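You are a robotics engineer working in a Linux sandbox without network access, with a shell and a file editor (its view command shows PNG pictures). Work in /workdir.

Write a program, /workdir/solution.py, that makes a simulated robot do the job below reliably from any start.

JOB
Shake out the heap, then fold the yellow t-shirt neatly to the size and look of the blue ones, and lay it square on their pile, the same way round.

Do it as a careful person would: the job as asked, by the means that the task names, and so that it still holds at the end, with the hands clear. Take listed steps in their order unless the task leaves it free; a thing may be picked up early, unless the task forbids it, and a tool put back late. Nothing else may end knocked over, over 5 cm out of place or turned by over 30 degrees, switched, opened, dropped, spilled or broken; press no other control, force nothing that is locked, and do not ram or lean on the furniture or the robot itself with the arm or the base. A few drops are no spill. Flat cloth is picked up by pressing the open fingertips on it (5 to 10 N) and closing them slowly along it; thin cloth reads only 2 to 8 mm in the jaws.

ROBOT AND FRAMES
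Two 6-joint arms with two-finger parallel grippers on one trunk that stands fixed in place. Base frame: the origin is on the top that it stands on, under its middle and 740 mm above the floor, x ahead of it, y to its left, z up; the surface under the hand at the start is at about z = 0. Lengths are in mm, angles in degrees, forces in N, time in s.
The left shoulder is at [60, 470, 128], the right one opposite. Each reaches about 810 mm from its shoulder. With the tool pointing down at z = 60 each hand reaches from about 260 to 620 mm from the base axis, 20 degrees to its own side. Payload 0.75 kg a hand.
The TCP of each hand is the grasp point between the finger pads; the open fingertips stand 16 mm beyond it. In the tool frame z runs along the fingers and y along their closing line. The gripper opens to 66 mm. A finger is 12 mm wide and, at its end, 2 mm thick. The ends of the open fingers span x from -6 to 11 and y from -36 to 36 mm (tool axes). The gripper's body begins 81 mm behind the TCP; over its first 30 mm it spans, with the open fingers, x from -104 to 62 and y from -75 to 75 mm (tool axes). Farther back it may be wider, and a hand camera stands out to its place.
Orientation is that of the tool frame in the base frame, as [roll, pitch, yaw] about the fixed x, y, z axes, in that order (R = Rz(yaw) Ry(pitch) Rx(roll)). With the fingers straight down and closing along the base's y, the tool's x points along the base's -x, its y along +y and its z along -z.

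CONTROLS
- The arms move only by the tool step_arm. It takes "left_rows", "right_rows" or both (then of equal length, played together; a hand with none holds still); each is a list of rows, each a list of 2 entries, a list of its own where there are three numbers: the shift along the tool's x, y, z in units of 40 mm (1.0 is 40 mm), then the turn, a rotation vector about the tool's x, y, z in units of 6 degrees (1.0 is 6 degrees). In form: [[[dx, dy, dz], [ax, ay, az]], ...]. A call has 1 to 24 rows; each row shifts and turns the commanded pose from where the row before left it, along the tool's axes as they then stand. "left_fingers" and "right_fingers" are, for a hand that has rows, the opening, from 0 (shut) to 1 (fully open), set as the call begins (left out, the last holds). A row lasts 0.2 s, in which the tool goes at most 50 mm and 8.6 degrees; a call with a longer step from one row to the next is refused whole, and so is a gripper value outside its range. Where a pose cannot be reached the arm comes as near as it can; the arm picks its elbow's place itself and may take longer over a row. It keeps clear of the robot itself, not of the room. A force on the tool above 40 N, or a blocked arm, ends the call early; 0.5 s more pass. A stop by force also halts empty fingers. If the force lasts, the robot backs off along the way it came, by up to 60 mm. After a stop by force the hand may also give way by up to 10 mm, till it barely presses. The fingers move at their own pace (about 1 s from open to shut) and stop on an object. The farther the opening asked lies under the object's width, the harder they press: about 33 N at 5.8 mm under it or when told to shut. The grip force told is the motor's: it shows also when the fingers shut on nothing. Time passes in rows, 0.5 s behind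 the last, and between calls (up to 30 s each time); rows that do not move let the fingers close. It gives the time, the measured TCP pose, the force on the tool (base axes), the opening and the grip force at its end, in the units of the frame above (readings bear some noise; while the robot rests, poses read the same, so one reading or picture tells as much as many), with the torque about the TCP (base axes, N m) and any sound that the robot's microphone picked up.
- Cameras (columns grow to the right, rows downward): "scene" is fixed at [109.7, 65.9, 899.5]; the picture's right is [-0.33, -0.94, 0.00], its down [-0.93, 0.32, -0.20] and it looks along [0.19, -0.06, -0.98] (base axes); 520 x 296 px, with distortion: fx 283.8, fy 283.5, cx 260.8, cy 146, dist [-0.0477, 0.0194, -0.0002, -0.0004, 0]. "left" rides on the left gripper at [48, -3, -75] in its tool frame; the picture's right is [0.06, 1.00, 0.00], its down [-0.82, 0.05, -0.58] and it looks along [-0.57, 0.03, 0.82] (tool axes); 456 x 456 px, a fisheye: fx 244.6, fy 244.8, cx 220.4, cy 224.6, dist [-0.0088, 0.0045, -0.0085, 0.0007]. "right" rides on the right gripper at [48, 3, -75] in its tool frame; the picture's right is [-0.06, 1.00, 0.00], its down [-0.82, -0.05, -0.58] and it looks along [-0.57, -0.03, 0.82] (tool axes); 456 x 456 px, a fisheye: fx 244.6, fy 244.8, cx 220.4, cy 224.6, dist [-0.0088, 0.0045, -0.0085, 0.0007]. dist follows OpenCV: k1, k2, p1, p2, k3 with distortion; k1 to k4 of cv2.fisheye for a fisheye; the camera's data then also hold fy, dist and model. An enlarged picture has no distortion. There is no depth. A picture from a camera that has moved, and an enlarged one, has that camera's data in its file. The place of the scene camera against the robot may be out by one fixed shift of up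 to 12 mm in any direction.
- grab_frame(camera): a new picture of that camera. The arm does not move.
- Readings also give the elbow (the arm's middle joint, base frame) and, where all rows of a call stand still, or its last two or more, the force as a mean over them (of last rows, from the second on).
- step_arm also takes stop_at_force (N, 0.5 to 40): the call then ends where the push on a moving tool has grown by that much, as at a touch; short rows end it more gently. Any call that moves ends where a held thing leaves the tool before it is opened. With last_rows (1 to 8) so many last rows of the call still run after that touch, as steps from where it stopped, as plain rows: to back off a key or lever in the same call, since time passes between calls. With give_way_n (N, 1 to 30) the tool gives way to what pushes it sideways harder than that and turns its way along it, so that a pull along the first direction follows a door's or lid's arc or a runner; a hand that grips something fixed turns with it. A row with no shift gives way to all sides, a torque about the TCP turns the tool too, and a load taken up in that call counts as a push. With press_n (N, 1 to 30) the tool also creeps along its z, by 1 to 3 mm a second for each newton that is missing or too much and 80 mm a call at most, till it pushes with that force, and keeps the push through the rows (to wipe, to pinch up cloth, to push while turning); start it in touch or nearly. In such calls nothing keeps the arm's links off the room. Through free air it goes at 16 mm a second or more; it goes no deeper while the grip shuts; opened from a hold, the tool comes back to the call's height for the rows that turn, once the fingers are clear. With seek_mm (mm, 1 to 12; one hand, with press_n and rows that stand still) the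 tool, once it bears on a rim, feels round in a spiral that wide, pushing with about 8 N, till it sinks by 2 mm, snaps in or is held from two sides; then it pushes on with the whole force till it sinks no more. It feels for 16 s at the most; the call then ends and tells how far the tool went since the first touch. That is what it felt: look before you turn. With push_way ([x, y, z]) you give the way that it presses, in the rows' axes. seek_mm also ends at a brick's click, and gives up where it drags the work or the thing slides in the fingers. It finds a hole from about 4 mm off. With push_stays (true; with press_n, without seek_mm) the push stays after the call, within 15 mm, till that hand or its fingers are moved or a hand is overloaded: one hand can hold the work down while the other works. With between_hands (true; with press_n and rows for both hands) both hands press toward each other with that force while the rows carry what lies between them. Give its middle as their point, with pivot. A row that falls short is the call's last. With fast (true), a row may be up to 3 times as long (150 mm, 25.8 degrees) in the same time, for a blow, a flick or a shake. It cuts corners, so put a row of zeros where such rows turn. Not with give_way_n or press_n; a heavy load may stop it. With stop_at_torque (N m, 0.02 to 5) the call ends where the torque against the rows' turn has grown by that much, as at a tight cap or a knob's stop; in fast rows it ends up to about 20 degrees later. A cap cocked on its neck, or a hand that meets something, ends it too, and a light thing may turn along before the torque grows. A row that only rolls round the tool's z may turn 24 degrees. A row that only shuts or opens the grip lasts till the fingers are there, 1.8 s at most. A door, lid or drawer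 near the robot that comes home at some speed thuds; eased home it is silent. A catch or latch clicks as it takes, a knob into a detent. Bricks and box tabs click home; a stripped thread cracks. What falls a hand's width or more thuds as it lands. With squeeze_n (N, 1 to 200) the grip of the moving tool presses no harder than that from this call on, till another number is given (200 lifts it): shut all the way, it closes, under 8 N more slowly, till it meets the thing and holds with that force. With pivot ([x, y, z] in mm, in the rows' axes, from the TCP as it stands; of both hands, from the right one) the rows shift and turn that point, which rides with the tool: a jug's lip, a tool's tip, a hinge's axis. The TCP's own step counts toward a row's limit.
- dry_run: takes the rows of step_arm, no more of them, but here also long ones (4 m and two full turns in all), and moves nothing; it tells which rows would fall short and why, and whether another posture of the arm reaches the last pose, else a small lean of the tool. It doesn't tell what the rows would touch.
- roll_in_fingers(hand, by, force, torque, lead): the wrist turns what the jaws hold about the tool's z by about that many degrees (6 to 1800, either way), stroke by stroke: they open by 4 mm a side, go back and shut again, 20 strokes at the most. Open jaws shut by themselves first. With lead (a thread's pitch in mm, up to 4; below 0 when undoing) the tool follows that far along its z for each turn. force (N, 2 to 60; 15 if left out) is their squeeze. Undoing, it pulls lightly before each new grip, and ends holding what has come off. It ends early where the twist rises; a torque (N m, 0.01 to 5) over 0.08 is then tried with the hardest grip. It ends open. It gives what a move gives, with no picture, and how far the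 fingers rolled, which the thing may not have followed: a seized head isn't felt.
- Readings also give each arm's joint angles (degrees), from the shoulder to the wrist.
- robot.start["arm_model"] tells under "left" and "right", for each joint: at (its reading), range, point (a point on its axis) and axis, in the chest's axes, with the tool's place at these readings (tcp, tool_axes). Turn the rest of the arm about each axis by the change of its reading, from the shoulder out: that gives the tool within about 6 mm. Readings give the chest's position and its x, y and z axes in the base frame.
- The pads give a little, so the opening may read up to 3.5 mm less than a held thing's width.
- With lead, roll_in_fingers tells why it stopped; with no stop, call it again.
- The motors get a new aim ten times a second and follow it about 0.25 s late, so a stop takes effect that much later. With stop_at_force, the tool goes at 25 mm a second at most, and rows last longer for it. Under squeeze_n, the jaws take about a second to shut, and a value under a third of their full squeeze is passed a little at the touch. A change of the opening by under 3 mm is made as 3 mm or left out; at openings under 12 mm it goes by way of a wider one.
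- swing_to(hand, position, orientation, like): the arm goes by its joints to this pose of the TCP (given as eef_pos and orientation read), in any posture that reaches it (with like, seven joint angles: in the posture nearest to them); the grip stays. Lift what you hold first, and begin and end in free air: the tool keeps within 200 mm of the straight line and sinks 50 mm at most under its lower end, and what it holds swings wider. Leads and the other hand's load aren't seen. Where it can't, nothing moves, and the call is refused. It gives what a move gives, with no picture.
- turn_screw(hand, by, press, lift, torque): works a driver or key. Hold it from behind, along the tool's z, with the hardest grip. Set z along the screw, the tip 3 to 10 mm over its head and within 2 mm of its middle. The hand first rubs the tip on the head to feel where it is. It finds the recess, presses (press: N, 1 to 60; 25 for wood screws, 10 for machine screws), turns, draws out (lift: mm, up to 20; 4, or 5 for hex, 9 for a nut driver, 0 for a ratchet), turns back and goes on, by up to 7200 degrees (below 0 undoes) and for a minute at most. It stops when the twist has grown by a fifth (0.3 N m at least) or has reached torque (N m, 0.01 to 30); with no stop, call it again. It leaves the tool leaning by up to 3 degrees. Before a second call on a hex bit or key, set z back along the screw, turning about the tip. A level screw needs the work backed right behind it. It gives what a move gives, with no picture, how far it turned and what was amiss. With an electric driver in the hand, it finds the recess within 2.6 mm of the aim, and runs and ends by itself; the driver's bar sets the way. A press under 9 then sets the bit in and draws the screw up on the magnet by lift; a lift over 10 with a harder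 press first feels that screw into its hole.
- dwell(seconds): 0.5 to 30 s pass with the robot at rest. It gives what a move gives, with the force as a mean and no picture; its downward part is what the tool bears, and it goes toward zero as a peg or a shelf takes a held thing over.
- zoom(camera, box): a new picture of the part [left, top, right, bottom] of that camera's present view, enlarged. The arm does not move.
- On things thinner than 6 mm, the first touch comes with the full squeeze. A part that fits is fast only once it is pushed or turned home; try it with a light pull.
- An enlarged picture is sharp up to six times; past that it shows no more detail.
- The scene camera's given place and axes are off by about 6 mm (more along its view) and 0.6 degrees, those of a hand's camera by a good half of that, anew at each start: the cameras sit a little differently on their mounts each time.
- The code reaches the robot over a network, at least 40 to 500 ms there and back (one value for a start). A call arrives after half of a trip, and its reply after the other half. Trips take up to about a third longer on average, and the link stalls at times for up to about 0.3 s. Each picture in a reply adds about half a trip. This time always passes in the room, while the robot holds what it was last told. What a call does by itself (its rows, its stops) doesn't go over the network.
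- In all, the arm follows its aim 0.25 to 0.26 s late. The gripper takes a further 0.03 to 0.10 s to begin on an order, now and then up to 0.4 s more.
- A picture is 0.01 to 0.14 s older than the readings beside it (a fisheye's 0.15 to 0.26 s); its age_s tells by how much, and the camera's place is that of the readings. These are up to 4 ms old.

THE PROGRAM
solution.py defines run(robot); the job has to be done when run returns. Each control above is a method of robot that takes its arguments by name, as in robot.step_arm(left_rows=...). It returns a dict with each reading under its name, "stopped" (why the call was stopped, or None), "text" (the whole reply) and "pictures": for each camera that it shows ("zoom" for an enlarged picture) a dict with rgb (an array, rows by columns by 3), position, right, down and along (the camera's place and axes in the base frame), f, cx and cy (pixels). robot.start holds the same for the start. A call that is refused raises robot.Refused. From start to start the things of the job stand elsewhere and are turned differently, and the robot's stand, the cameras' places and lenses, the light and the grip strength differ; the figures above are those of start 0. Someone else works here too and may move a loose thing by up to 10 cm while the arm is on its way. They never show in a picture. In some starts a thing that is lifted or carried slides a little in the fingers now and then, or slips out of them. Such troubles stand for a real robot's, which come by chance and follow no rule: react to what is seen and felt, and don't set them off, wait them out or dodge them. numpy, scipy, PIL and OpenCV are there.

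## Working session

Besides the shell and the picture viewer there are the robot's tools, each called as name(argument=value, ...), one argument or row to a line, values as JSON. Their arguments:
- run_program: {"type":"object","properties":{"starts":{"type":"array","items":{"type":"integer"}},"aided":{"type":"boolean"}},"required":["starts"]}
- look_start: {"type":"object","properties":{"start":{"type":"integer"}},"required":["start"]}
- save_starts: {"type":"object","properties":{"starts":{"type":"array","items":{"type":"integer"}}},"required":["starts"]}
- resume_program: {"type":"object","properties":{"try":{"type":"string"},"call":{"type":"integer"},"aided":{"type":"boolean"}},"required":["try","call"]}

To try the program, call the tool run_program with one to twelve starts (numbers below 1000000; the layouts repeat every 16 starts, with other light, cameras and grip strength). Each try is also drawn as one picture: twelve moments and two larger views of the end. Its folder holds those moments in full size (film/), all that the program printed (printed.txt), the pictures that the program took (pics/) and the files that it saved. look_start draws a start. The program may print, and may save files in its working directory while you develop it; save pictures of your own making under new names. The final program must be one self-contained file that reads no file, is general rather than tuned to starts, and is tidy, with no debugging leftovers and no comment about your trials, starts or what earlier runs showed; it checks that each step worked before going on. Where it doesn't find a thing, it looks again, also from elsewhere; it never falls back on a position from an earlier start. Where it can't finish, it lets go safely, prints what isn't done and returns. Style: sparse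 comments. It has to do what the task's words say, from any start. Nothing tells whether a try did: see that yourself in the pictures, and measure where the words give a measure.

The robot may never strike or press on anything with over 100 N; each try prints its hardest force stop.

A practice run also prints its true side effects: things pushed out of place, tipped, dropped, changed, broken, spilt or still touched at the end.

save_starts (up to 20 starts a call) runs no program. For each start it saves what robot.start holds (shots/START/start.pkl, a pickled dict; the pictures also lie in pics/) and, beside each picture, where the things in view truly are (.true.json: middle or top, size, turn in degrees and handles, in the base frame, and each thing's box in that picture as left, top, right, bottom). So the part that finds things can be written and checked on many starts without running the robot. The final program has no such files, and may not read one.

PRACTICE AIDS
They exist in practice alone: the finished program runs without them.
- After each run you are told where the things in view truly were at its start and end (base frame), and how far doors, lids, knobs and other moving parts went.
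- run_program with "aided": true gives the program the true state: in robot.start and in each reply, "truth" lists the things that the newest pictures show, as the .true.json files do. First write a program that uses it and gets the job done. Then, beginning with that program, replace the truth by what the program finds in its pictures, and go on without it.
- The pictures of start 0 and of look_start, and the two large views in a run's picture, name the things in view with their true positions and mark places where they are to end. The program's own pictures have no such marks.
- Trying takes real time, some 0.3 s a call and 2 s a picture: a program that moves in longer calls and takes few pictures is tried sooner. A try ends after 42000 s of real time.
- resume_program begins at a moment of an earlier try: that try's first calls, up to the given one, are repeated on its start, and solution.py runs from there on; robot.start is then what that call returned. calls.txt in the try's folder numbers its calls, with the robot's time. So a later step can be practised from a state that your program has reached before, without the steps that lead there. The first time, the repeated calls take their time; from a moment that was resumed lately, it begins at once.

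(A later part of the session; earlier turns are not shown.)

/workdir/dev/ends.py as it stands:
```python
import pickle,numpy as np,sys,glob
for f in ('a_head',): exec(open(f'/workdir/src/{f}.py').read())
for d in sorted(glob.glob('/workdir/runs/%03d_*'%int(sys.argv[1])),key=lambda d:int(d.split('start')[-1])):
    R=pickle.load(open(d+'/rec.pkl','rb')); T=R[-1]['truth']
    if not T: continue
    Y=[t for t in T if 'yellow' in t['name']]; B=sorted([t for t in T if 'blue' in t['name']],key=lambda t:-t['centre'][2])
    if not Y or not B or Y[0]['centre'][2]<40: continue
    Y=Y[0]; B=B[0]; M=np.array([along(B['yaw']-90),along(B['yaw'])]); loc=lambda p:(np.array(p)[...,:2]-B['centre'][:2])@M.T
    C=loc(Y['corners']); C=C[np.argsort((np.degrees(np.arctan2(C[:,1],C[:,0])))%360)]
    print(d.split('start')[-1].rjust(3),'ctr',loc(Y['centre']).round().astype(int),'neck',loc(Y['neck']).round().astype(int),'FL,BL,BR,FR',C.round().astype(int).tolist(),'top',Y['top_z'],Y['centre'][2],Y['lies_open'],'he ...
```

```bash
cd /workdir; cat src/f_fold.py
```

```text
# ---------------------------------------------------------------- folding

# The strip's width at two depths. It tapers, so that its sides overlap at the hem and one grip takes both.
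STRIP_WIDTHS = ((70, 186.0), (400, 142.0))
COLLAR_LINE = 194.0


class Folder(Opener):
    """Folds the face-down shirt into a packet."""

    def fold_far_side(self):
        """Turn the far sleeve and side onto the back; gives the strip's outline and where its sides overlap."""
        arms, lie = self.arms, self.open_out()
        out, down = lie.across * lie.far, lie.down
        line = []
        for (depth, width), share in zip(STRIP_WIDTHS, (0.4, 1.0)):
            middle = lie.place((0, depth))
            lack = np.clip(width / 2 - distance(middle, self.edge_along(middle, -out)), -18, 18)
            line.append(middle + out * (width / 2 + share * lack))
        normal = along(heading(line[1] - line[0]) + 90)

        cuff, sleeve = 0.79 * down - 0.61 * out, 0.61 * down + 0.79 * out
        tip = self.inside(lie.place(SLEEVE_TIP * (lie.far, 1)), 0)
        grips = {"left": ridge("left", self.edge_along(tip - 22 * sleeve + 20 * cuff, -cuff) + 16 * cuff, heading(sleeve)),
                 "right": scoop("right", self.edge_along(lie.place((lie.far * 100, 416)), out), -out, heading(-out) - 90,
                                -8 * out)}
        self.pinch(grips)

        ways = {}
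        for hand, inward, slack in (("left", cuff, 27), ("right", -out, 20)):
            start, held = arms.tip(hand)[:2], grips[hand].place + 18 * inward
            across = 2 * (held - line[0]) @ normal - slack
            ways[hand] = [(*start + (held - normal * across - start) * k, 16 + 0.425 * across * z)
                          for k, z in ((0.1, 0.5), (0.35, 1), (0.62, 1), (0.87, 0.52), (1, 0))]
        arms.move(ways, {"left": arms.yaw["left"] - 104, "right": arms.yaw["right"]}, pace=36,
                  leans={"left": (0, 0), "right": 8 * out})
        self.release({"left": -25 * (0.79 * down + 0.61 * out), "right": -28 * out}, 0.35)
        arms.park()
        body = lie.parts()[0]
        return clip_polygon(body, (body - line[0]) @ normal), 0.7 * lack

    def fold_hem(self, outline, seam):
        """Draw the strip into the right hand's reach and turn its hem up to the collar."""
        arms = self.arms
        self.look()
        strip = Band(self.complete([outline]), np.array([0.0, -1.0]))
        log("strip", round(strip.length()), [round(strip.width(t)) for t in (70, 220, 400)], round(strip.bulge(), 1), round(seam), view=self.scene); self.robot.tell()
        if strip.length() < 415 or strip.bulge() > 14 or any(abs(strip.width(d) - w) > 19 for d, w in STRIP_WIDTHS):
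            raise Setback("the sides are not folded neatly")

        down = strip.way
        aside = along(heading(down) + 90) * (seam - 8 * (self.misses == 1))
        edge = self.edge_along(strip.middle(390) + aside, down)
        if self.pile.gap(edge) < 40:
            raise Setback("the hem lies too near the pile")
        self.pinch({"right": scoop("right", edge, -down, heading(down) - 90, -14 * down, 0.8, 4.2)}, 0.8, height=3)
        start = arms.tip("right")[:2]
        top = np.array([max(start[0], 275), start[1] + 62 - max(strip.middle(16)[1] - COLLAR_LINE, 20)])
        arms.move({"right": [(*start + (top - start) * k, z) for k, z in ((0.2, 60), (0.5, 120), (1, 175))]}, pace=30)
        self.check_hold(["right"])

        points = self.look()
        chest = Band(points[points @ down < np.min(points @ down) + 220], down).middle(70)
        down = unit(top - aside - chest)
        target = self.edge_along(chest, -down) + 19 * down + aside
        log("dragged", target.round(), round(heading(down)), view=self.scene, marks=[target])
        arms.move({"right": [(*top + (target - top) * k, z)
                             for k, z in ((0.3, 170), (0.55, 145), (0.8, 93), (0.95, 48), (1, 22))]},
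                  {"right": arms.yaw["right"] + wrap(heading(down) - heading(strip.way))}, leans=UPRIGHT, pace=30)
        self.release({"right": -30 * down}, 0.4)
        arms.park()

    def packet(self):
        packet = Band(self.look(), np.array([0.0, -1.0]))
        log("half", round(packet.length()), [round(packet.width(t)) for t in (70, packet.length() - 40)], round(packet.bulge(), 1), round(heading(packet.way)), view=self.scene); self.robot.tell()
        if abs(packet.length() - 223) > 20 or not 150 < packet.width(packet.length() - 40) < 200:
            raise Setback("the hem is not folded up neatly")
        return packet
```

```bash
cd /workdir; cat src/g_stack.py src/h_job.py; cat dev/x16.py dev/build.sh
```

```text
# ---------------------------------------------------------------- stacking

SPLAY = 27.0


def base_distance(pile):
    return np.linalg.norm(pile.place(PILE_OUTLINE) - SHOULDER["right"][:2], axis=1).min()


def room_fault(pile):
    """How far the pile is from leaving room for the open shirt."""
    outline = pile.place(PILE_OUTLINE)
    excess = (outline[:, 1].max() + 190, 2 * (outline[:, 0].max() - 480), 2 * (118 - base_distance(pile)))
    return np.linalg.norm(np.maximum(excess, 0)) / 32


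def reach_fault(pile, corners):
    """How far the pile is from where both hands reach over it, clear of the mast and of the packet's corners."""
    far, near = pile.place((90, 52)), pile.place((-122, 52))
    excess = (distance(far, SHOULDER["left"]) - 678, distance(near, SHOULDER["left"]) - 672,
              138 - (near + 98 * pile.side)[0], 1.3 * (PILE_WIDTH / 2 + 54 - pile.locate(corners)[:, 1].min()),
              pile.middle[0] - 335, 2 * (abs(pile.angle - 3) - 17))
    return np.linalg.norm(np.maximum(excess, 0)) / 24


def place_fault(pile, home):
    """How far the pile is from its own place, and from keeping off the right arm's base."""
    return np.linalg.norm([*pile.middle - home.middle, 1.7 * wrap(pile.angle - home.angle),
                           1.5 * max(148 - base_distance(pile), 0)]) / 26


def push_track(pile, way, length, turn):
    """The fingertips' places in a push along an arc, from its run-up on."""
    touch = np.radians(turn) / length * 86 ** 2 * along(way - 90) - PUSH_REACH[way] * along(way)
    return [pile.place(touch - RUN_UP * along(way))] + [pile.pushed(way, length * k, turn * k).place(touch)
                                                        for k in np.linspace(0, 1, 7)]


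def best_push(pile, fault, is_free):
    """The way, length and turn of the push that leaves the least fault, among those that start on a free place."""
    pushes = []
    for way in PUSH_REACH:
        for bend in np.linspace(-0.3, 0.3, 21):
            start, finger = push_track(pile, way, 1, bend)[0], 33 * along(pile.angle + way + 90)
            if (165 < distance(start, SHOULDER["right"]) < 660 and np.linalg.norm(start) > 130
                    and is_free(start + finger) and is_free(start - finger)):
                pushes += [(way, length, length * bend) for length in range(12, 330, 6)]
    if not pushes:
        raise Setback("the pile is out of reach")
    return min(pushes, key=lambda push: fault(pile.pushed(*push)) + push[1] / 500 + abs(push[2]) / 500)


class Stacker(Folder):
    """Slides the pile to where both hands reach it, lays the packet on it and slides it back."""

    home = cover = None

    def find_pile(self):
        def fit(view):
            angles = self.pile.angle + np.r_[-45, 0, 45] if self.pile else range(0, 360, 45)
            self.scene, pile = view, fit_pile(view, angles, self.cover)
            log("pile", pile.middle.round(), round(pile.angle), round(pile.fit, 3), round(pile.share_seen, 2), self.robot.blues(), view=view, marks=[pile.place(PILE_OUTLINE)])
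            return pile

        pile = fit(self.scene_view(PILE_AREA, 34.0))
        for place, least in (((360, -380), 0.8), ((380, -250), 0.7)):
            if pile.fit < least or pile.share_seen < 0.5:
                pile = fit(self.wide_view("right", place, PILE_AREA, 34.0))
        if pile.fit < 0.62:
            raise Setback("the pile of blue shirts is not in sight")
        self.pile = pile
        return pile

    def pile_view(self, height):
        """One camera's top view of the whole pile: the scene camera's if it shows all of it, else the right hand's."""
        pile, area = self.pile, around(self.pile.middle, 220)
        if project(self.whole, [(*place, PACKET_TOP) for place in pile.place(1.2 * PILE_OUTLINE)])[2].all():
            return self.scene_view(area, height)
        return self.view_from_above("right", pile.place((0, 38)), pile.angle + 90, area, height)

    def push_pile(self, pile, way, length, turn):
        """Slide the pile along an arc with the right hand's open fingertips against its lowest shirt."""
        arms = self.arms
        start, *track = push_track(pile, way, length, turn)
        first, last = along(pile.angle + way), along(pile.angle + way + turn)
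        yaw = free_yaw("right", track[3], heading(-first - last)) - turn / 2
        log("push", way, length, round(turn))
        arms.move({"right": [(*start, 140), (*start, 100)]}, {"right": yaw}, 1.0, leans={"right": first * 28})
        self.check_pile(pile)
        arms.move({"right": [(*start, 8)]}, pace=16, rest=1)
        arms.move({"right": [(*place, 6) for place in (track[0] - 20 * first, *track[1:])]}, {"right": yaw + turn},
                  leans={"right": last * 28}, pace=17)
        arms.move({"right": [(*track[-1] - 18 * last, 10), (*track[-1] - 34 * last, 140)]})
        arms.park()

    def check_pile(self, pile):
        view = self.scene_view(PILE_AREA, 34.0)
        if has_moved(ndimage.binary_dilation(pile.silhouette(view), iterations=7), view.blue()):
            raise Miss("the pile has been moved")

    def shift_pile(self, fault):
        """Push the pile until its fault is small; gives its pose."""
        for pushes in range(6):
            pile = self.find_pile()
            if fault(pile) < 1 + 0.15 * pushes:
                return pile
            cloth, first = self.scene.places[self.scene.yellow()], self.home is None
            self.home = self.home or pile
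            push = best_push(pile, fault, lambda place: not np.any(np.linalg.norm(cloth - place, axis=1) < 18))
            try:
                self.push_pile(pile, *push)
            except Setback as trouble:
                print("Pushing again:", trouble); log("SETBACK", trouble)
                if first and isinstance(trouble, Miss):
                    self.home = None
                self.let_go()
        raise Setback("the pile cannot be slid into place")

    def return_pile(self):
        if self.home:
            self.shift_pile(lambda pile: place_fault(pile, self.home))

    def stack(self):
        """Turn the packet face up onto the pile; gives the pile as its own view showed it before."""
        packet = self.packet()
        corners = packet.sides(packet.length() - 20) + 20 * packet.way
        pile = self.shift_pile(lambda p: reach_fault(p, corners))
        view = self.pile_view(34.0)
        bare = fit_pile(view, [pile.angle])
        log("bare", bare.middle.round(), round(bare.angle), round(bare.fit, 3), view=view, marks=[bare.place(PILE_OUTLINE)])
        self.carry(self.packet(), pile)
        return bare if bare.fit > 0.62 else pile

    def carry(self, packet, pile):
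        """Lift the packet by the corners of its fold, set its collar on the pile and lay it forward."""
        arms, down, length = self.arms, packet.way, packet.length()
        middle, half = packet.middle(length - 40), max(packet.width(length - 40) / 2 - 29, 50)
        first = heading(-down)
        last = first + wrap(pile.angle - first)

        def splay(angle, tilt=0.0):
            return {h: along(angle - 90 * sign) * SPLAY - down * tilt for h, sign in SIDES.items()}

        def both(stations):
            return {h: [(*place + along(angle + 90) * sign * half, z) for place, angle, z in stations]
                    for h, sign in SIDES.items()}

        edges = {h: self.edge_along(way[0][:2], down) for h, way in both([(middle, first, 0)]).items()}
        if min(pile.gap(edge) for edge in edges.values()) < 34:
            raise Setback("the folded shirt lies too near the pile")
        self.pinch({h: scoop(h, edges[h], -down, first - 90, splay(first, 12)[h], 0.7, 4.0) for h in HANDS}, 0.7, height=8)
        snap(self, HANDS, "fold")
        held, hang = np.mean([arms.tip(h)[:2] for h in HANDS], axis=0), length - 22
        high, end = PILE_HEIGHT + hang + 26, np.array([length / 2 - 21, 0])
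        arms.move(both([(held - down * k, first, z) for k, z in ((5, 60), (25, 0.7 * hang), (55, high))]),
                  leans=splay(first), pace=36)
        start, above = held - down * 55, pile.place(end - (1.06 * hang, 0))
        arms.move(both([(start + (above - start) * k, first + (last - first) * k, high) for k in np.linspace(0.2, 1, 5)]),
                  dict.fromkeys(HANDS, last - 90), leans=splay(last), pace=36, rest=3)
        self.check_hold(HANDS)
        self.check_pile(pile); self.robot.tell()
        arms.move(both([(pile.place(end - (hang * k, 0)), last, PILE_HEIGHT + 8 + hang * z)
                        for k, z in ((1.04, 0.91), (0.91, 0.8), (0.65, 0.71), (0.3, 0.49), (0.07, 0.2), (0, 0.03))]),
                  pace=26)
        log("held", view=self.scene_view(around(pile.middle, 220), PACKET_TOP), marks=[pile.place(PILE_OUTLINE)]); snap(self, HANDS, "end")
        self.release(dict.fromkeys(HANDS, 26 * pile.ahead), 0.45)
        arms.move({h: [arms.tip(h, True) + (-40, 90 * sign, 60)] for h, sign in SIDES.items()})
        arms.park()


# ---------------------------------------------------------------- the job

ROUNDS = 10
ROUND_TIME = 250.0
# The bounds of a shirt that lies square on the pile, as the scene camera sees them.
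NEAT_BOUNDS = np.array([(-113, -94), (122, 94)])


def flaws(points, printed, pile):
    """How the shirt on the pile departs from a neat one, each as a share of what is allowed."""
    shirt, local = Band(points, pile.ahead), pile.locate(points)
    low, high = local.min(0), local.max(0)
    errors = np.array([low, high]) - NEAT_BOUNDS
    offsets = np.arange(-50, 51, 2) + (low[1] + high[1]) / 2
    back = np.array([[local[np.abs(local[:, 1] - offset - side) < 4, 0].min(initial=0) for offset in offsets]
                     for side in (-50, -16, 16, 50)])
    neckline = back[1] + back[2] - back[0] - back[3]
    return {"its edges are off the pile's": np.abs(errors).max() / 20,
            "its size is off": np.abs(errors[1] - errors[0]).max() / 21,
            "it is not square": (1 - len(points) * CELL ** 2 / np.prod(high - low)) / 0.22,
            "it lies askew": abs(wrap(heading(shirt.way) - pile.angle)) / 7,
            "something sticks out": shirt.bulge() / 11,
            "its collar is off the middle": abs(offsets[neckline.argmax()] - offsets.mean()) / 19,
            "its front does not show": distance(printed.mean(0), pile.place((12, 0))) / 28 if len(printed) > 40 else 9}


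class Job(Stacker):
    def inspect(self, pile):
        """The worst flaw of the shirt on the pile, or None where it lies neatly."""
        view = self.pile_view(PACKET_TOP)
        points = view.places[view.yellow()]
        if len(points) * CELL ** 2 < 15000:
            raise Setback("it has not landed on the pile")
        self.cover = cv2.convexHull(pile.locate(points).astype("f4"))[:, 0]
        found = flaws(points, view.places[view.red() & view.yellow()], pile)
        log("laid", np.round(list(found.values()), 2), self.robot.blues(), view=view, marks=[pile.place(PILE_OUTLINE)]); self.robot.tell()
        return max(found, key=found.get) if max(found.values()) > 1 + self.arms.clock() / 6000 else None

    def clear_pile(self):
        """Draw the shirt away where it lies on the pile or in the way of pushing it."""
        self.cover = None
        for _ in range(3):
            points = self.look(PACKET_TOP)[::7]
            gaps = np.array([self.pile.gap(point) for point in points])
            if gaps.min() > (90 if room_fault(self.pile) > 1 else -20):
                return
            if gaps.min() < -50:
                self.trail(min(points[gaps < -40], key=lambda p: distance(p, SHOULDER["left"])), PILE_HEIGHT, 20)
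            else:
                self.look()
                self.trail(self.protrusion())
            self.let_go()

    def attempt(self):
        if self.pile:
            self.clear_pile()
        self.shift_pile(room_fault)
        outline, seam = self.persist(self.fold_far_side)
        self.persist(lambda: self.fold_hem(outline, seam))
        return self.inspect(self.persist(self.stack))

    def do(self):
        """Gives what is left undone, or None."""
        for _ in range(ROUNDS):
            try:
                self.arms.park()
                flaw = self.attempt()
                undone = flaw and f"the shirt lies on the pile, but {flaw}"
            except Setback as trouble:
                undone = f"the shirt is not folded and stacked: {trouble}"
                self.let_go()
            if not undone or self.arms.clock() > TIME_LIMIT - ROUND_TIME:
                break
            print("Starting over, as", undone); log("SETBACK", undone[26:])
        try:
            self.return_pile()
        except Setback as trouble:
            print("Not done: the pile is not back in its place:", trouble)
            self.let_go()
        return undone
TIME_LIMIT=300.0; ROUND_TIME=200.0
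def run(robot):
    undone=Job(Spy(robot)).do(); log("END",undone); print("END",undone)
#!/bin/bash
cd /workdir; cat src/a_head.py dev/devlog.py src/[b-y]_*.py dev/xc.py dev/$1.py > solution.py
```

```bash
cd /workdir; cat dev/devlog.py dev/xc.py; cat dev/vs.py dev/zall.py dev/zoomv.py; ls; ls runs 2>/dev/null | tail -5
```

```text
import os,time,pickle
_LOG=open('log.txt','a'); _N=[0]; _REC=[]
START=int(os.getcwd().split('start')[-1])
def log(*a,view=None,marks=()):
    if view is not None:
        _N[0]+=1; im=view.rgb[...,::-1].copy(); im[~view.seen]//=3; k=2 if im.shape[0]<200 else 1
        im=cv2.resize(im,None,fx=k,fy=k)
        for m in marks:
            q=((np.atleast_2d(m)[:,:2]-view.origin)/CELL*k)[:,::-1].round().astype(int)
            if len(q)==1: cv2.circle(im,tuple(q[0].tolist()),3,(255,0,0),-1)
            else: cv2.polylines(im,[q],True,(255,0,0),1)
        cv2.imwrite(f'v{_N[0]:02d}_{a[0]}.png',im[::-1,::-1]); a=(f'<v{_N[0]:02d}>',)+a
    _LOG.write(' '.join(str(x) for x in a)+'\n'); _LOG.flush()
class Spy:
    def __init__(s,robot):
        s.robot=robot; s.start=robot.start; s.Refused=robot.Refused; s.n=0; s.truth=robot.start.get('truth'); s.t0=time.time(); s.last=dict(robot.start)
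    def __getattr__(s,name):
        f=getattr(s.robot,name)
        def call(**k):
            t=time.time(); r=f(**k); s.n+=1
            if r.get('truth'): s.truth=r['truth']
            if name=='step_arm':
                s.last=r; hs=[h for h in HANDS if h+'_rows' in k]
                o=f"  [{s.n} t={r['time_s']} +{time.time()-t:.0f}] {len(k[hs[0]+'_rows'])}r {'P' if 'press_n' in k else ''}{'F' if k.get('fast') else ''}"
                for h in hs: o+=f" {h[0].upper()}{np.round(r[h+'_eef_pos']).astype(int)} F{np.round(r[h+'_force']).astype(int)} w{r[h+'_grip_width']} g{r.get(h+'_grip_force')}"
                log(o, r['stopped'] or '')
            elif r.get('pictures'):
                _REC.append(dict(n=s.n,name=name,k=k,pic=next(iter(r['pictures'].values())),truth=r.get('truth'),v=_N[0],read={a:b for a,b in s.last.items() if 'eef' in a or 'orient' in a}))
                pickle.dump(_REC,open('rec.pkl','wb'))
            return r
        return call
    def blues(s): return [(np.round(t['centre']).tolist(),t['yaw']-90) for t in s.truth or [] if 'blue' in t['name']]
    def yellow(s):
        return next((t for t in s.truth or [] if 'yellow' in t['name']),None)
    def tell(s):
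        t=s.yellow()
        if t: log('    truth',{k:np.array(t[k]).astype(int if k!='lies_open' else float).tolist() for k in ('own_corners','neck','lies_open','top_z','corners') if k in t})
def snap(H,hands,tag):
    for h in hands:
        p=H.robot.grab_frame(camera=h)['pictures'][h]; _N[0]+=1; cv2.imwrite(f'v{_N[0]:02d}_grip_{tag}.png',p['rgb'][100:400,70:370,::-1])
MOCK='mock' in os.getcwd()
def begin(robot,offsets):
    H=Job(Spy(robot))
    for h,o in zip(HANDS,offsets): H.arms.offset[h]=np.array(o,float)
    return H
import sys,glob,cv2,numpy as np,os,re
# usage: vs.py run [starts|all] [regex] [height]
run=sys.argv[1]
if run=='last': run=sorted(glob.glob('/workdir/runs/*'))[-1].split('/')[-1][:3]
ds=sorted(glob.glob('/workdir/runs/%03d_*'%int(run)),key=lambda d:int(d.split('start')[-1]))
if len(sys.argv)>2 and sys.argv[2]!='all': ds=[d for d in ds if d.split('start')[-1] in sys.argv[2].split(',')]
pat=sys.argv[3] if len(sys.argv)>3 else '.'; h=int(sys.argv[4]) if len(sys.argv)>4 else 260
sl=sys.argv[5] if len(sys.argv)>5 else ':'
W=1990; rows=[]; row=[]; w=0
for d in ds:
    fs=[f for f in sorted(glob.glob(d+'/v[0-9]*.png')) if re.search(pat,os.path.basename(f))]; fs=eval('fs[%s]'%sl)
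    for f in fs:
        im=cv2.imread(f)
        if im.shape[:2]==(340,440): im=im[15:315,25:395]
        im=cv2.resize(im,(int(im.shape[1]*h/im.shape[0]),h),interpolation=cv2.INTER_AREA)
        cv2.putText(im,d.split('start')[-1]+' '+os.path.basename(f)[1:-4],(3,13),0,0.45,(0,0,255),1,cv2.LINE_AA)
        if w+im.shape[1]>W: rows.append(row); row=[]; w=0
        row.append(im); w+=im.shape[1]
    if len(sys.argv)>6 and row: rows.append(row); row=[]; w=0
if row: rows.append(row)
rows=[np.hstack(r) for r in rows]; W=max(r.shape[1] for r in rows)
im=np.vstack([np.pad(r,((0,2),(0,W-r.shape[1]),(0,0))) for r in rows]); cv2.imwrite('/workdir/tmp/m.png',im); print(im.shape)
import subprocess,glob,re,sys
# usage: zall.py run tag index half
args=[]
for d in sorted(glob.glob('/workdir/runs/%03d_*'%int(sys.argv[1])),key=lambda d:int(d.split('start')[-1])):
    s=d.split('start')[-1]; fs=sorted(glob.glob(d+'/v*_%s.png'%sys.argv[2]),key=lambda f:int(re.search(r'v(\d+)_',f).group(1)))
    for f in eval('fs[%s]'%sys.argv[3]): args.append(f"{sys.argv[1]}:{s}:{int(re.search(r'v(\d+)_',f).group(1))}:{sys.argv[4]}")
subprocess.run(['python3','/workdir/dev/zoomv.py']+args)
import sys,pickle,glob,cv2,numpy as np
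for f in ('a_head','c_view'): exec(open(f'/workdir/src/{f}.py').read())
CELL=0.6
# usage: zoomv.py run:start:v[:half] ...   enlarged top views around the yellow shirt
ims=[]
for a in sys.argv[1:]:
    run,st,v,*r=a.split(':'); R=pickle.load(open('/workdir/runs/%03d_start%s/rec.pkl'%(int(run),st),'rb'))
    p=[x for x in R if x['v']==int(v)-1][-1]['pic']; V=TopView(p,(-50,600,-560,500),10.); c=V.places[V.yellow()]; c=(c.min(0)+c.max(0))/2; h=int(r[0]) if r else 140
    im=TopView(p,(c[0]-h,c[0]+h,c[1]-h,c[1]+h),10.).rgb[::-1,::-1,::-1]; im=cv2.resize(im,(480,480),interpolation=cv2.INTER_AREA); cv2.putText(im,a,(3,15),0,.55,(0,0,255),1,cv2.LINE_AA); ims.append(im)
n=min(4,len(ims))
while len(ims)%n: ims.append(np.zeros_like(ims[0]))
cv2.imwrite('/workdir/tmp/m.png',np.vstack([np.hstack(ims[i:i+n]) for i in range(0,len(ims),n)]))
__pycache__
dev
pics
runs
shots
solution.py
src
src_m2
src_v1
src_v2
src_v3
src_v4
start0
tmp
037_start56
037_start58
037_start59
037_start61
037_start63
```

```bash
cd /workdir; python3 dev/story.py 37 | cut -c1-1500; python3 dev/ends.py 37; python3 dev/flaw.py 37
```

```text
== 48 end t 242.5 
   v03 t7 fit0.413 -- (178,-117,190,221,23) w7.4 rope431 w3.3 
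   v07 t66 fit0.905 -- (200,87,211,46,56) lay358 w3.7/3.3 
   v11 t95 fit0.937 FU (255,27,260,5,129) lay374 w6.7/7.0 
   v15 t124 fit0.972 F- (239,33,270,3,86) w2.2 
   t149 <v18> strip 433 [194, 166, 148] 3.5 -8 w4.8 
   t172 <v21> half 216 [194, 169] 1.6 -84 push 90 168 5 
   t197 <v26> half 215 [195, 169] 1.4 -84 w5.9/6.7 
   t230 <v34> laid [0.57 0.59 0.71 0.35 0.06 0.32 0.3 ] [([290.0, -182.0, 31.0], 8. push 270 174 0
== 49 end t 248.4 
   v02 t3 fit0.363 -- (196,36,233,0,-0) w4.9 rope444 w3.7 
   v06 t56 fit0.943 -- (169,112,217,46,50) lay353 w3.4/3.7 
   v10 t90 fit0.968 FU (241,48,273,355,136) lay384 w7.3/3.7 
   v14 t120 fit0.965 F- (231,31,269,4,79) w2.4 
   t143 <v17> strip 438 [190, 168, 152] 4.1 2 !the right hand has not got all the cloth w39.4/39.4 
   t161 <v19> strip 436 [190, 170, 150] 3.6 2 w4.4 
   t186 <v22> half 221 [191, 180] 0.8 -79 push 90 228 27 
   t202 <v26> half 221 [191, 180] 0.8 -79 w7.1/6.5 
   t234 <v34> laid [1.03 0.45 0.63 0.15 0.36 0.74 0.71] [([300.0, -187.0, 31.0], 23 push 270 240 -29
== 50 end t 331.1 
   v02 t3 fit0.401 -- (322,-108,216,180,-0) w4.8 rope414 w4.6 
   v06 t66 fit0.928 -- (147,83,219,47,44) lay318 w3.8/2.7 
   v10 t104 fit0.926 -U (231,21,265,365,115) lay362 w3.2/3.0 
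   v14 t138 fit0.973 F- (258,40,271,356,142) lay374 w3.4/3.0 
   v18 t167 fit0.962 FU (251,45,271,356,137) lay389 w3.4/3.2 
   v22 t201 fit0.969 F- (230,34,271,2,84) w2.9 
   t228 <v25> strip 444 [176, 160, 138] 1.6 -6 w7.2 
   t256 <v28> half 220 [181, 164] 0.9 -75 push 90 186 -22 
   t275 <v32> half 220 [181, 164] 1.0 -75 w6.3/6.5 
   t313 <v40> laid [0.82 0.64 0.74 0.35 0.21 0.63 0.26] [([264.0, -167.0, 31.0], 3. push 270 198 24
== 51 end t 216.2 
   v02 t2 fit0.436 -- (191,-95,200,180,0) w3.5 rope444 w3.0 
   v06 t57 fit0.925 -- (231,88,206,47,73) lay369 w3.5/7.8 
   v10 t91 fit0.954 FU (260,84,271,358,138) lay388 w7.5/3.8 
   v14 t119 fit0.966 F- (236,69,270,3,88) w2.5 
   t139 <v17> strip 440 [195, 174, 148] 2.0 -8 w5.5 
   t163 <v20> half 219 [193, 177] 1.3 -83 push 90 120 -7 
   t176 <v24> half 219 [193, 177] 1.5 -83 w5.5/5.5 
   t204 <v32> laid [0.89 1.07 0.62 0.05 0.13 0.   0.5 ] [([300.0, -191.0, 31.0], 9. push 270 114 10
== 52 end t 235.8 
   v02 t3 fit0.357 -- (153,89,232,-0,0) w2.7 rope420 w3.7 
   v06 t63 fit0.925 -- (151,101,227,42,53) lay350 w3.1/4.4 
   v10 t94 fit0.969 FU (232,48,264,361,123) lay381 w3.1/7.1 
   v14 t125 fit0.977 F- (221,50,272,2,76) w3.1 
   t148 <v17> strip 434 [176, 160, 146] 3.2 -1 w4.8 
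   t173 <v20> half 226 [176, 161] 3.1 -80 push 90 156 -23 
   t188 <v24> half 226 [176, 161] 3.0 -80 w5.4/6.8 
   t221 <v32> laid [0.74 0.47 0.61 0.57 0.18 0.11 0.49] [([282.0, -193.0, 31.0], 0. push 270 156 23
== 54 end t 235.6 
   v02 t3 fit0.357 -- (220,-101,214,180,0) w3.4 rope438 w4.0 
   v06 t59 fit0.863 -- (196,83,216,39,51) lay355 STOP:stopped in row 1 (right hand): the held  w3.4/4.2 
   v10 t92 fit0.966 FU (221,41,267,358,113) lay383 w3.1/3.1 
   v14 t120 fit0.968 F- (228,38,269,2,78) w3.0 
   t144 <v17> strip 435 [182, 158, 139] 4.4 -1 w4.6 
   t170 <v20> half 220 [182, 162] 2.5 -78 push 90 150 40 
   t187 <v24> half 221 [182, 163] 2.2 -78 w5.8/5.8 
   t221 <v32> laid [1.03 0.73 0.46 0.29 0.39 0.21 0.87] [([302.0, -192.0, 31.0], 17 push 270 138 -37
== 55 end t 320.2 
   v02 t3 fit0.396 -- (325,-88,224,180,-0) w2.8 rope425 w7.8 
   v06 t65 fit0.945 -- (218,88,357,271,94) w4.5 rope405 w2.2 
   v10 t116 fit0.862 -U (180,105,220,46,57) lay350 w3.1/2.8 
   v14 t145 fit0.973 F- (242,24,267,361,138) lay363 STOP:stopped in row 2 (right hand): the held  w3.4/2.5 
   v18 t170 fit0.965 FU (246,42,272,-3,130) lay391 w2.8/3.4 
   v22 t196 fit0.973 F- (228,33,271,2,82) w2.8 
   t217 <v25> strip 438 [178, 161, 147] 6.2 -1 !the right hand has not got all the cloth w39.8/39.5 
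   t233 <v27> strip 432 [178, 162, 147] 4.5 -1 w4.2 
   t256 <v30> half 225 [179, 178] 7.6 -72 push 90 264 -8 
   t272 <v34> half 225 [179, 178] 7.6 -72 w4.2/5.0 
   t306 <v42> laid [0.87 1.08 1.05 0.54 0.47 1.79 1.02] [([272.0, -154.0, 31.0], 4. push 270 276 8
== 56 end t 326.5 
   v02 t3 fit0.359 -- (196,79,233,-0,0) w3.3 rope424 w3.3 
   v06 t58 fit0.917 -- (145,97,222,44,41) lay346 w2.1/3.9 
   v10 t99 fit0.901 -U (230,91,258,4,122) lay305 w3.3/7.5 
   v14 t134 fit0.863 -- (265,45,265,101,152) lay318 w3.6/2.7 
   v18 t180 fit0.898 -- (230,95,275,357,132) lay335 w3.3/3.6 
   v22 t211 fit0.968 FU (239,90,265,-2,133) lay377 w3.3/3.3 
   v26 t239 fit0.969 F- (217,94,266,5,73) lay364 w3.0/3.3 
   v30 t266 fit0.969 FU (239,95,264,361,126) lay375 w3.3/7.2 
   v34 t298 fit0.973 F- (213,93,268,5,72) lay361 w3.0/2.7
== 58 end t 207.5 
   v02 t2 fit0.351 -- (148,72,233,0,0) w3.5 rope438 STOP:stopped in row 3 (right hand): the held  w4.0 
   v06 t54 fit0.945 -- (178,97,220,45,59) lay361 w2.9/3.0 
   v10 t81 fit0.969 FU (255,54,268,-1,140) lay385 w7.6/2.8 
   v14 t108 fit0.973 F- (237,57,272,361,83) w3.1 
   t129 <v17> strip 433 [178, 157, 148] 7.2 -6 w4.4 
   t152 <v20> half 215 [178, 159] 1.0 -79 push 90 156 -28 
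   t166 <v24> half 216 [178, 159] 0.9 -79 w5.5/5.5 
   t194 <v32> laid [1.08 0.42 0.92 1.08 0.17 0.11 0.36] [([256.0, -166.0, 31.0], -3 push 270 162 29
== 59 end t 253.0 
   v02 t3 fit0.348 -- (202,33,232,-0,0) w5.0 rope443 w3.1 
   v06 t63 fit0.95 -- (176,114,218,45,55) lay359 w7.2/3.1 
   v10 t98 fit0.97 FU (247,43,270,-5,135) lay382 w3.1/2.6 
   v14 t125 fit0.971 F- (237,31,271,3,81) w2.9 
   t149 <v17> strip 431 [185, 162, 144] 4.1 -2 w4.8 
   t175 <v20> half 217 [185, 164] 1.9 -84 push 90 222 27 
   t193 <v24> half 217 [185, 164] 1.9 -84 w7.4/5.8 
   t227 <v32> laid [0.43 0.25 0.77 0.17 0.19 0.53 0.32] [([307.0, -193.0, 31.0], 13 push 270 222 -20 push 90 12 -4
== 61 end t 475.5 
   v03 t7 fit0.419 -- (295,-135,204,225,-3) w2.9 rope429 w6.2 
   v07 t67 fit0.952 -- (205,83,354,273,90) w3.4 rope438 w3.7 
   v11 t118 fit0.948 -- (230,97,356,267,98) w4.5 rope395 w6.6 
   v15 t178 fit0.92 -- (150,108,4,267,71) w8.6 rope398 w3.4 
   v19 t238 fit0.933 -- (156,111,233,39,82) lay357 STOP:stopped in row 1 (right hand): the held  w3.0/4.5 
   v23 t273 fit0.969 FU (244,30,269,-2,122) lay387 w3.2/4.0 
   v27 t299 fit0.969 F- (233,36,272,2,81) w3.2 
   t326 <v30> strip 437 [175, 155, 149] 3.7 -4 w6.6 
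   t350 <v33> half 225 [175, 156] 1.3 -81 push 90 156 -5 
   t375 <v38> half 225 [175, 156] 1.2 -81 w6.6/5.8 
   t410 <v46> laid [0.78 0.96 0.66 0.25 0.12 0.21 0.33] [([265.0, -164.0, 31.0], 0. push 270 162 15 push 270 18 -5 push 90 12 -4 push 270 24 -7
== 63 end t 311.1 
   v02 t3 fit0.358 -- (315,-35,59,0,-0) w3.7 rope411 w3.1 
   v06 t62 fit0.808 -- (172,72,223,38,52) lay331 w3.4/3.7 
   v10 t103 fit0.928 -U (230,35,265,-1,134) lay316 w3.1/2.0 
   v14 t134 fit0.93 -- (240,55,271,-3,120) lay318 w3.1/3.1 
   v18 t165 fit0.913 -U (219,44,263,5,109) lay309 w3.1/3.4 
   v22 t195 fit0.926 -- (209,40,262,8,108) w3.4 rope408 w3.1 
   v26 t250 fit0.878 -U (156,108,225,43,38) lay357 w3.1/2.7 
   v30 t281 fit0.964 F- (257,46,265,1,138) lay358 w3.1/2.7 
   v34 t308 fit0.977 FU (258,55,268,-4,140)
 48 ctr [8 3] neck [-96   3] FL,BL,BR,FR [[111, 77], [-83, 102], [-96, -92], [107, -67]] top 78.0 57.0 0.26 hem [[-92, -28], [-75, 25]] slv [[-53, -37], [-60, 43]]
 49 ctr [ 6 10] neck [-99  24] FL,BL,BR,FR [[107, 89], [-86, 107], [-97, -76], [104, -66]] top 79.0 56.0 0.26 hem [[-97, -76], [-90, 43]] slv [[-48, -34], [-29, 55]]
 50 ctr [10  0] neck [-91  12] FL,BL,BR,FR [[117, 66], [-79, 99], [-96, -75], [100, -78]] top 79.0 57.0 0.25 hem [[-84, -14], [-89, 21]] slv [[-41, -47], [-20, 26]]
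 51 ctr [ -6 -10] neck [-110  -14] FL,BL,BR,FR [[92, 75], [-102, 93], [-102, -107], [95, -87]] top 77.0 56.0 0.28 hem [[-104, -60], [-99, 19]] slv [[-54, -43], [-41, 11]]
 52 ctr [1 0] neck [-113   -6] FL,BL,BR,FR [[99, 77], [-112, 83], [-97, -98], [101, -66]] top 79.0 57.0 0.26 hem [[-82, -22], [-80, 10]] slv [[-65, -70], [-44, 45]]
 54 ctr [  1 -15] neck [-108  -21] FL,BL,BR,FR [[94, 62], [-109, 63], [-95, -112], [98, -83]] top 80.0 57.0 0.25 hem [[-90, -50], [-76, 12]] slv [[-67, -70], [-63, 27]]
 55 ctr [ 8 12] neck [-95  36] FL,BL,BR,FR [[109, 75], [-103, 91], [-102, -56], [103, -54]] top 89.0 59.0 0.26 hem [[-63, -90], [-76, 24]] slv [[-50, -24], [-36, 60]]
 58 ctr [  0 -13] neck [-105  -19] FL,BL,BR,FR [[95, 69], [-112, 71], [-81, -113], [101, -65]] top 86.0 58.0 0.25 hem [[-90, -84], [-88, -7]] slv [[-52, -80], [-35, -1]]
 59 ctr [9 5] neck [-94   8] FL,BL,BR,FR [[115, 79], [-85, 97], [-89, -95], [101, -69]] top 78.0 56.0 0.26 hem [[-90, -40], [-80, 29]] slv [[-46, -48], [-56, 40]]
 61 ctr [ 0 -6] neck [-104   -9] FL,BL,BR,FR [[103, 61], [-105, 71], [-99, -95], [97, -65]] top 80.0 58.0 0.24 hem [[-112, -55], [-99, 3]] slv [[-54, -66], [-37, 39]]
edges size square askew bulge collar front
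37  48 v34 1.34 0.69 0.65 0.11 0.10 0.11 0.56 BAD [-86 -90] [134 101] [28.  1.] neck [-95   4] [[113, 74], [-81, 102], [-96, -91], [107, -67]] top 79.0
37  49 v34 1.10 0.44 0.64 0.20 0.26 0.74 0.73 BAD [-113  -81] [116 116] [13. 20.] neck [-99  25] [[108, 89], [-87, 108], [-98, -75], [104, -65]] top 79.0
37  50 v40 0.72 0.74 0.65 0.14 0.17 0.53 0.29 ok  [-106  -84] [114 108] [20.  3.] neck [-92  12] [[116, 69], [-80, 99], [-95, -76], [102, -74]] top 79.0
37  51 v32 0.84 1.08 0.64 0.12 0.15 0.11 0.50 BAD [-125 -111] [105 100] [ 0. -8.] neck [-110  -14] [[94, 74], [-100, 93], [-101, -108], [97, -87]] top 77.0
37  52 v32 0.70 0.38 0.64 0.52 0.21 0.11 0.43 ok  [-127  -90] [111  90] [0. 3.] neck [-114   -8] [[97, 76], [-114, 81], [-96, -99], [101, -65]] top 80.0
37  54 v32 1.01 0.74 0.45 0.26 0.31 0.11 0.88 BAD [-118  -99] [107  74] [ -7. -15.] neck [-108  -20] [[95, 60], [-108, 63], [-96, -113], [98, -83]] top 80.0
37  55 v42 0.98 1.13 1.10 0.35 0.59 1.89 1.03 BAD [-115  -98] [120 114] [19. 28.] neck [-96  34] [[108, 74], [-104, 88], [-100, -58], [105, -52]] top 89.0
37  58 v32 0.97 0.46 0.85 0.71 0.19 0.00 0.41 ok  [-122 -113] [112  84] [1. 0.] neck [-104  -20] [[95, 69], [-113, 68], [-79, -115], [102, -64]] top 86.0
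37  59 v32 0.39 0.29 0.76 0.27 0.16 0.53 0.32 ok  [-110  -92] [118 102] [15.  8.] neck [-95   8] [[113, 81], [-87, 96], [-88, -96], [102, -67]] top 78.0
37  61 v46 1.20 0.95 0.63 0.36 0.14 0.11 0.86 BAD [-95 -70] [125  98] [21. 22.] neck [-104   -9] [[104, 58], [-104, 71], [-99, -95], [98, -66]] top 80.0
```

```bash
cd /workdir; python3 dev/vs.py 37 all 'held' 390
```

```text
(784, 1950, 3)
```

View /workdir/tmp/m.png

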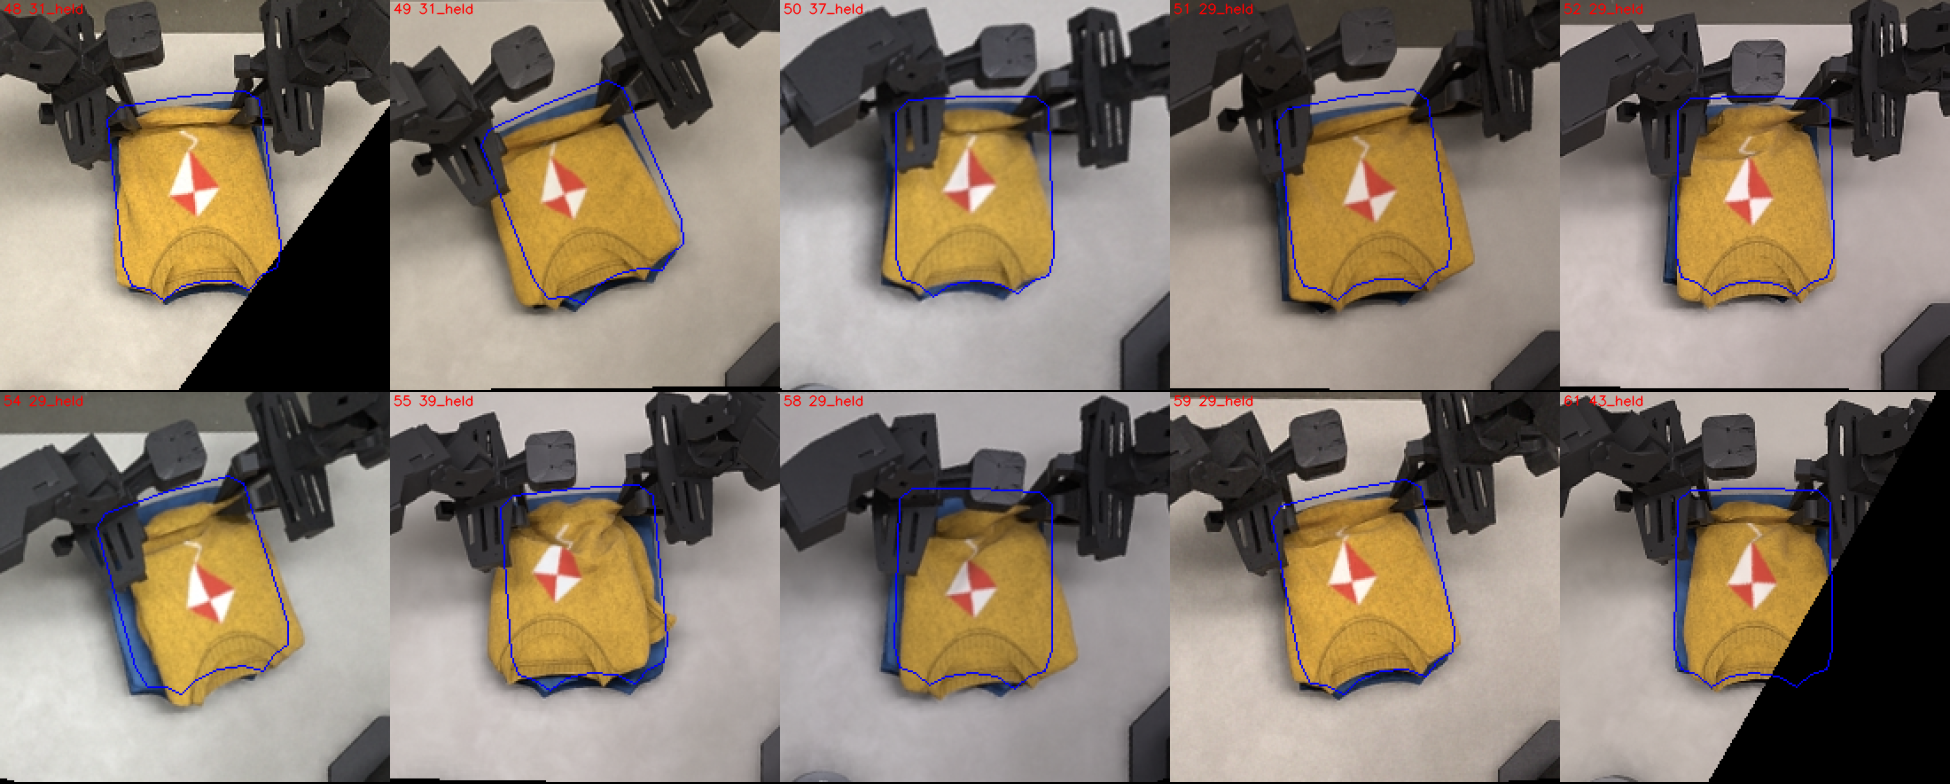

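```bash
cd /workdir; python3 dev/vs.py 37 56,63,50 'lay' 320 :5
```

```text
(1288, 1748, 3)
```

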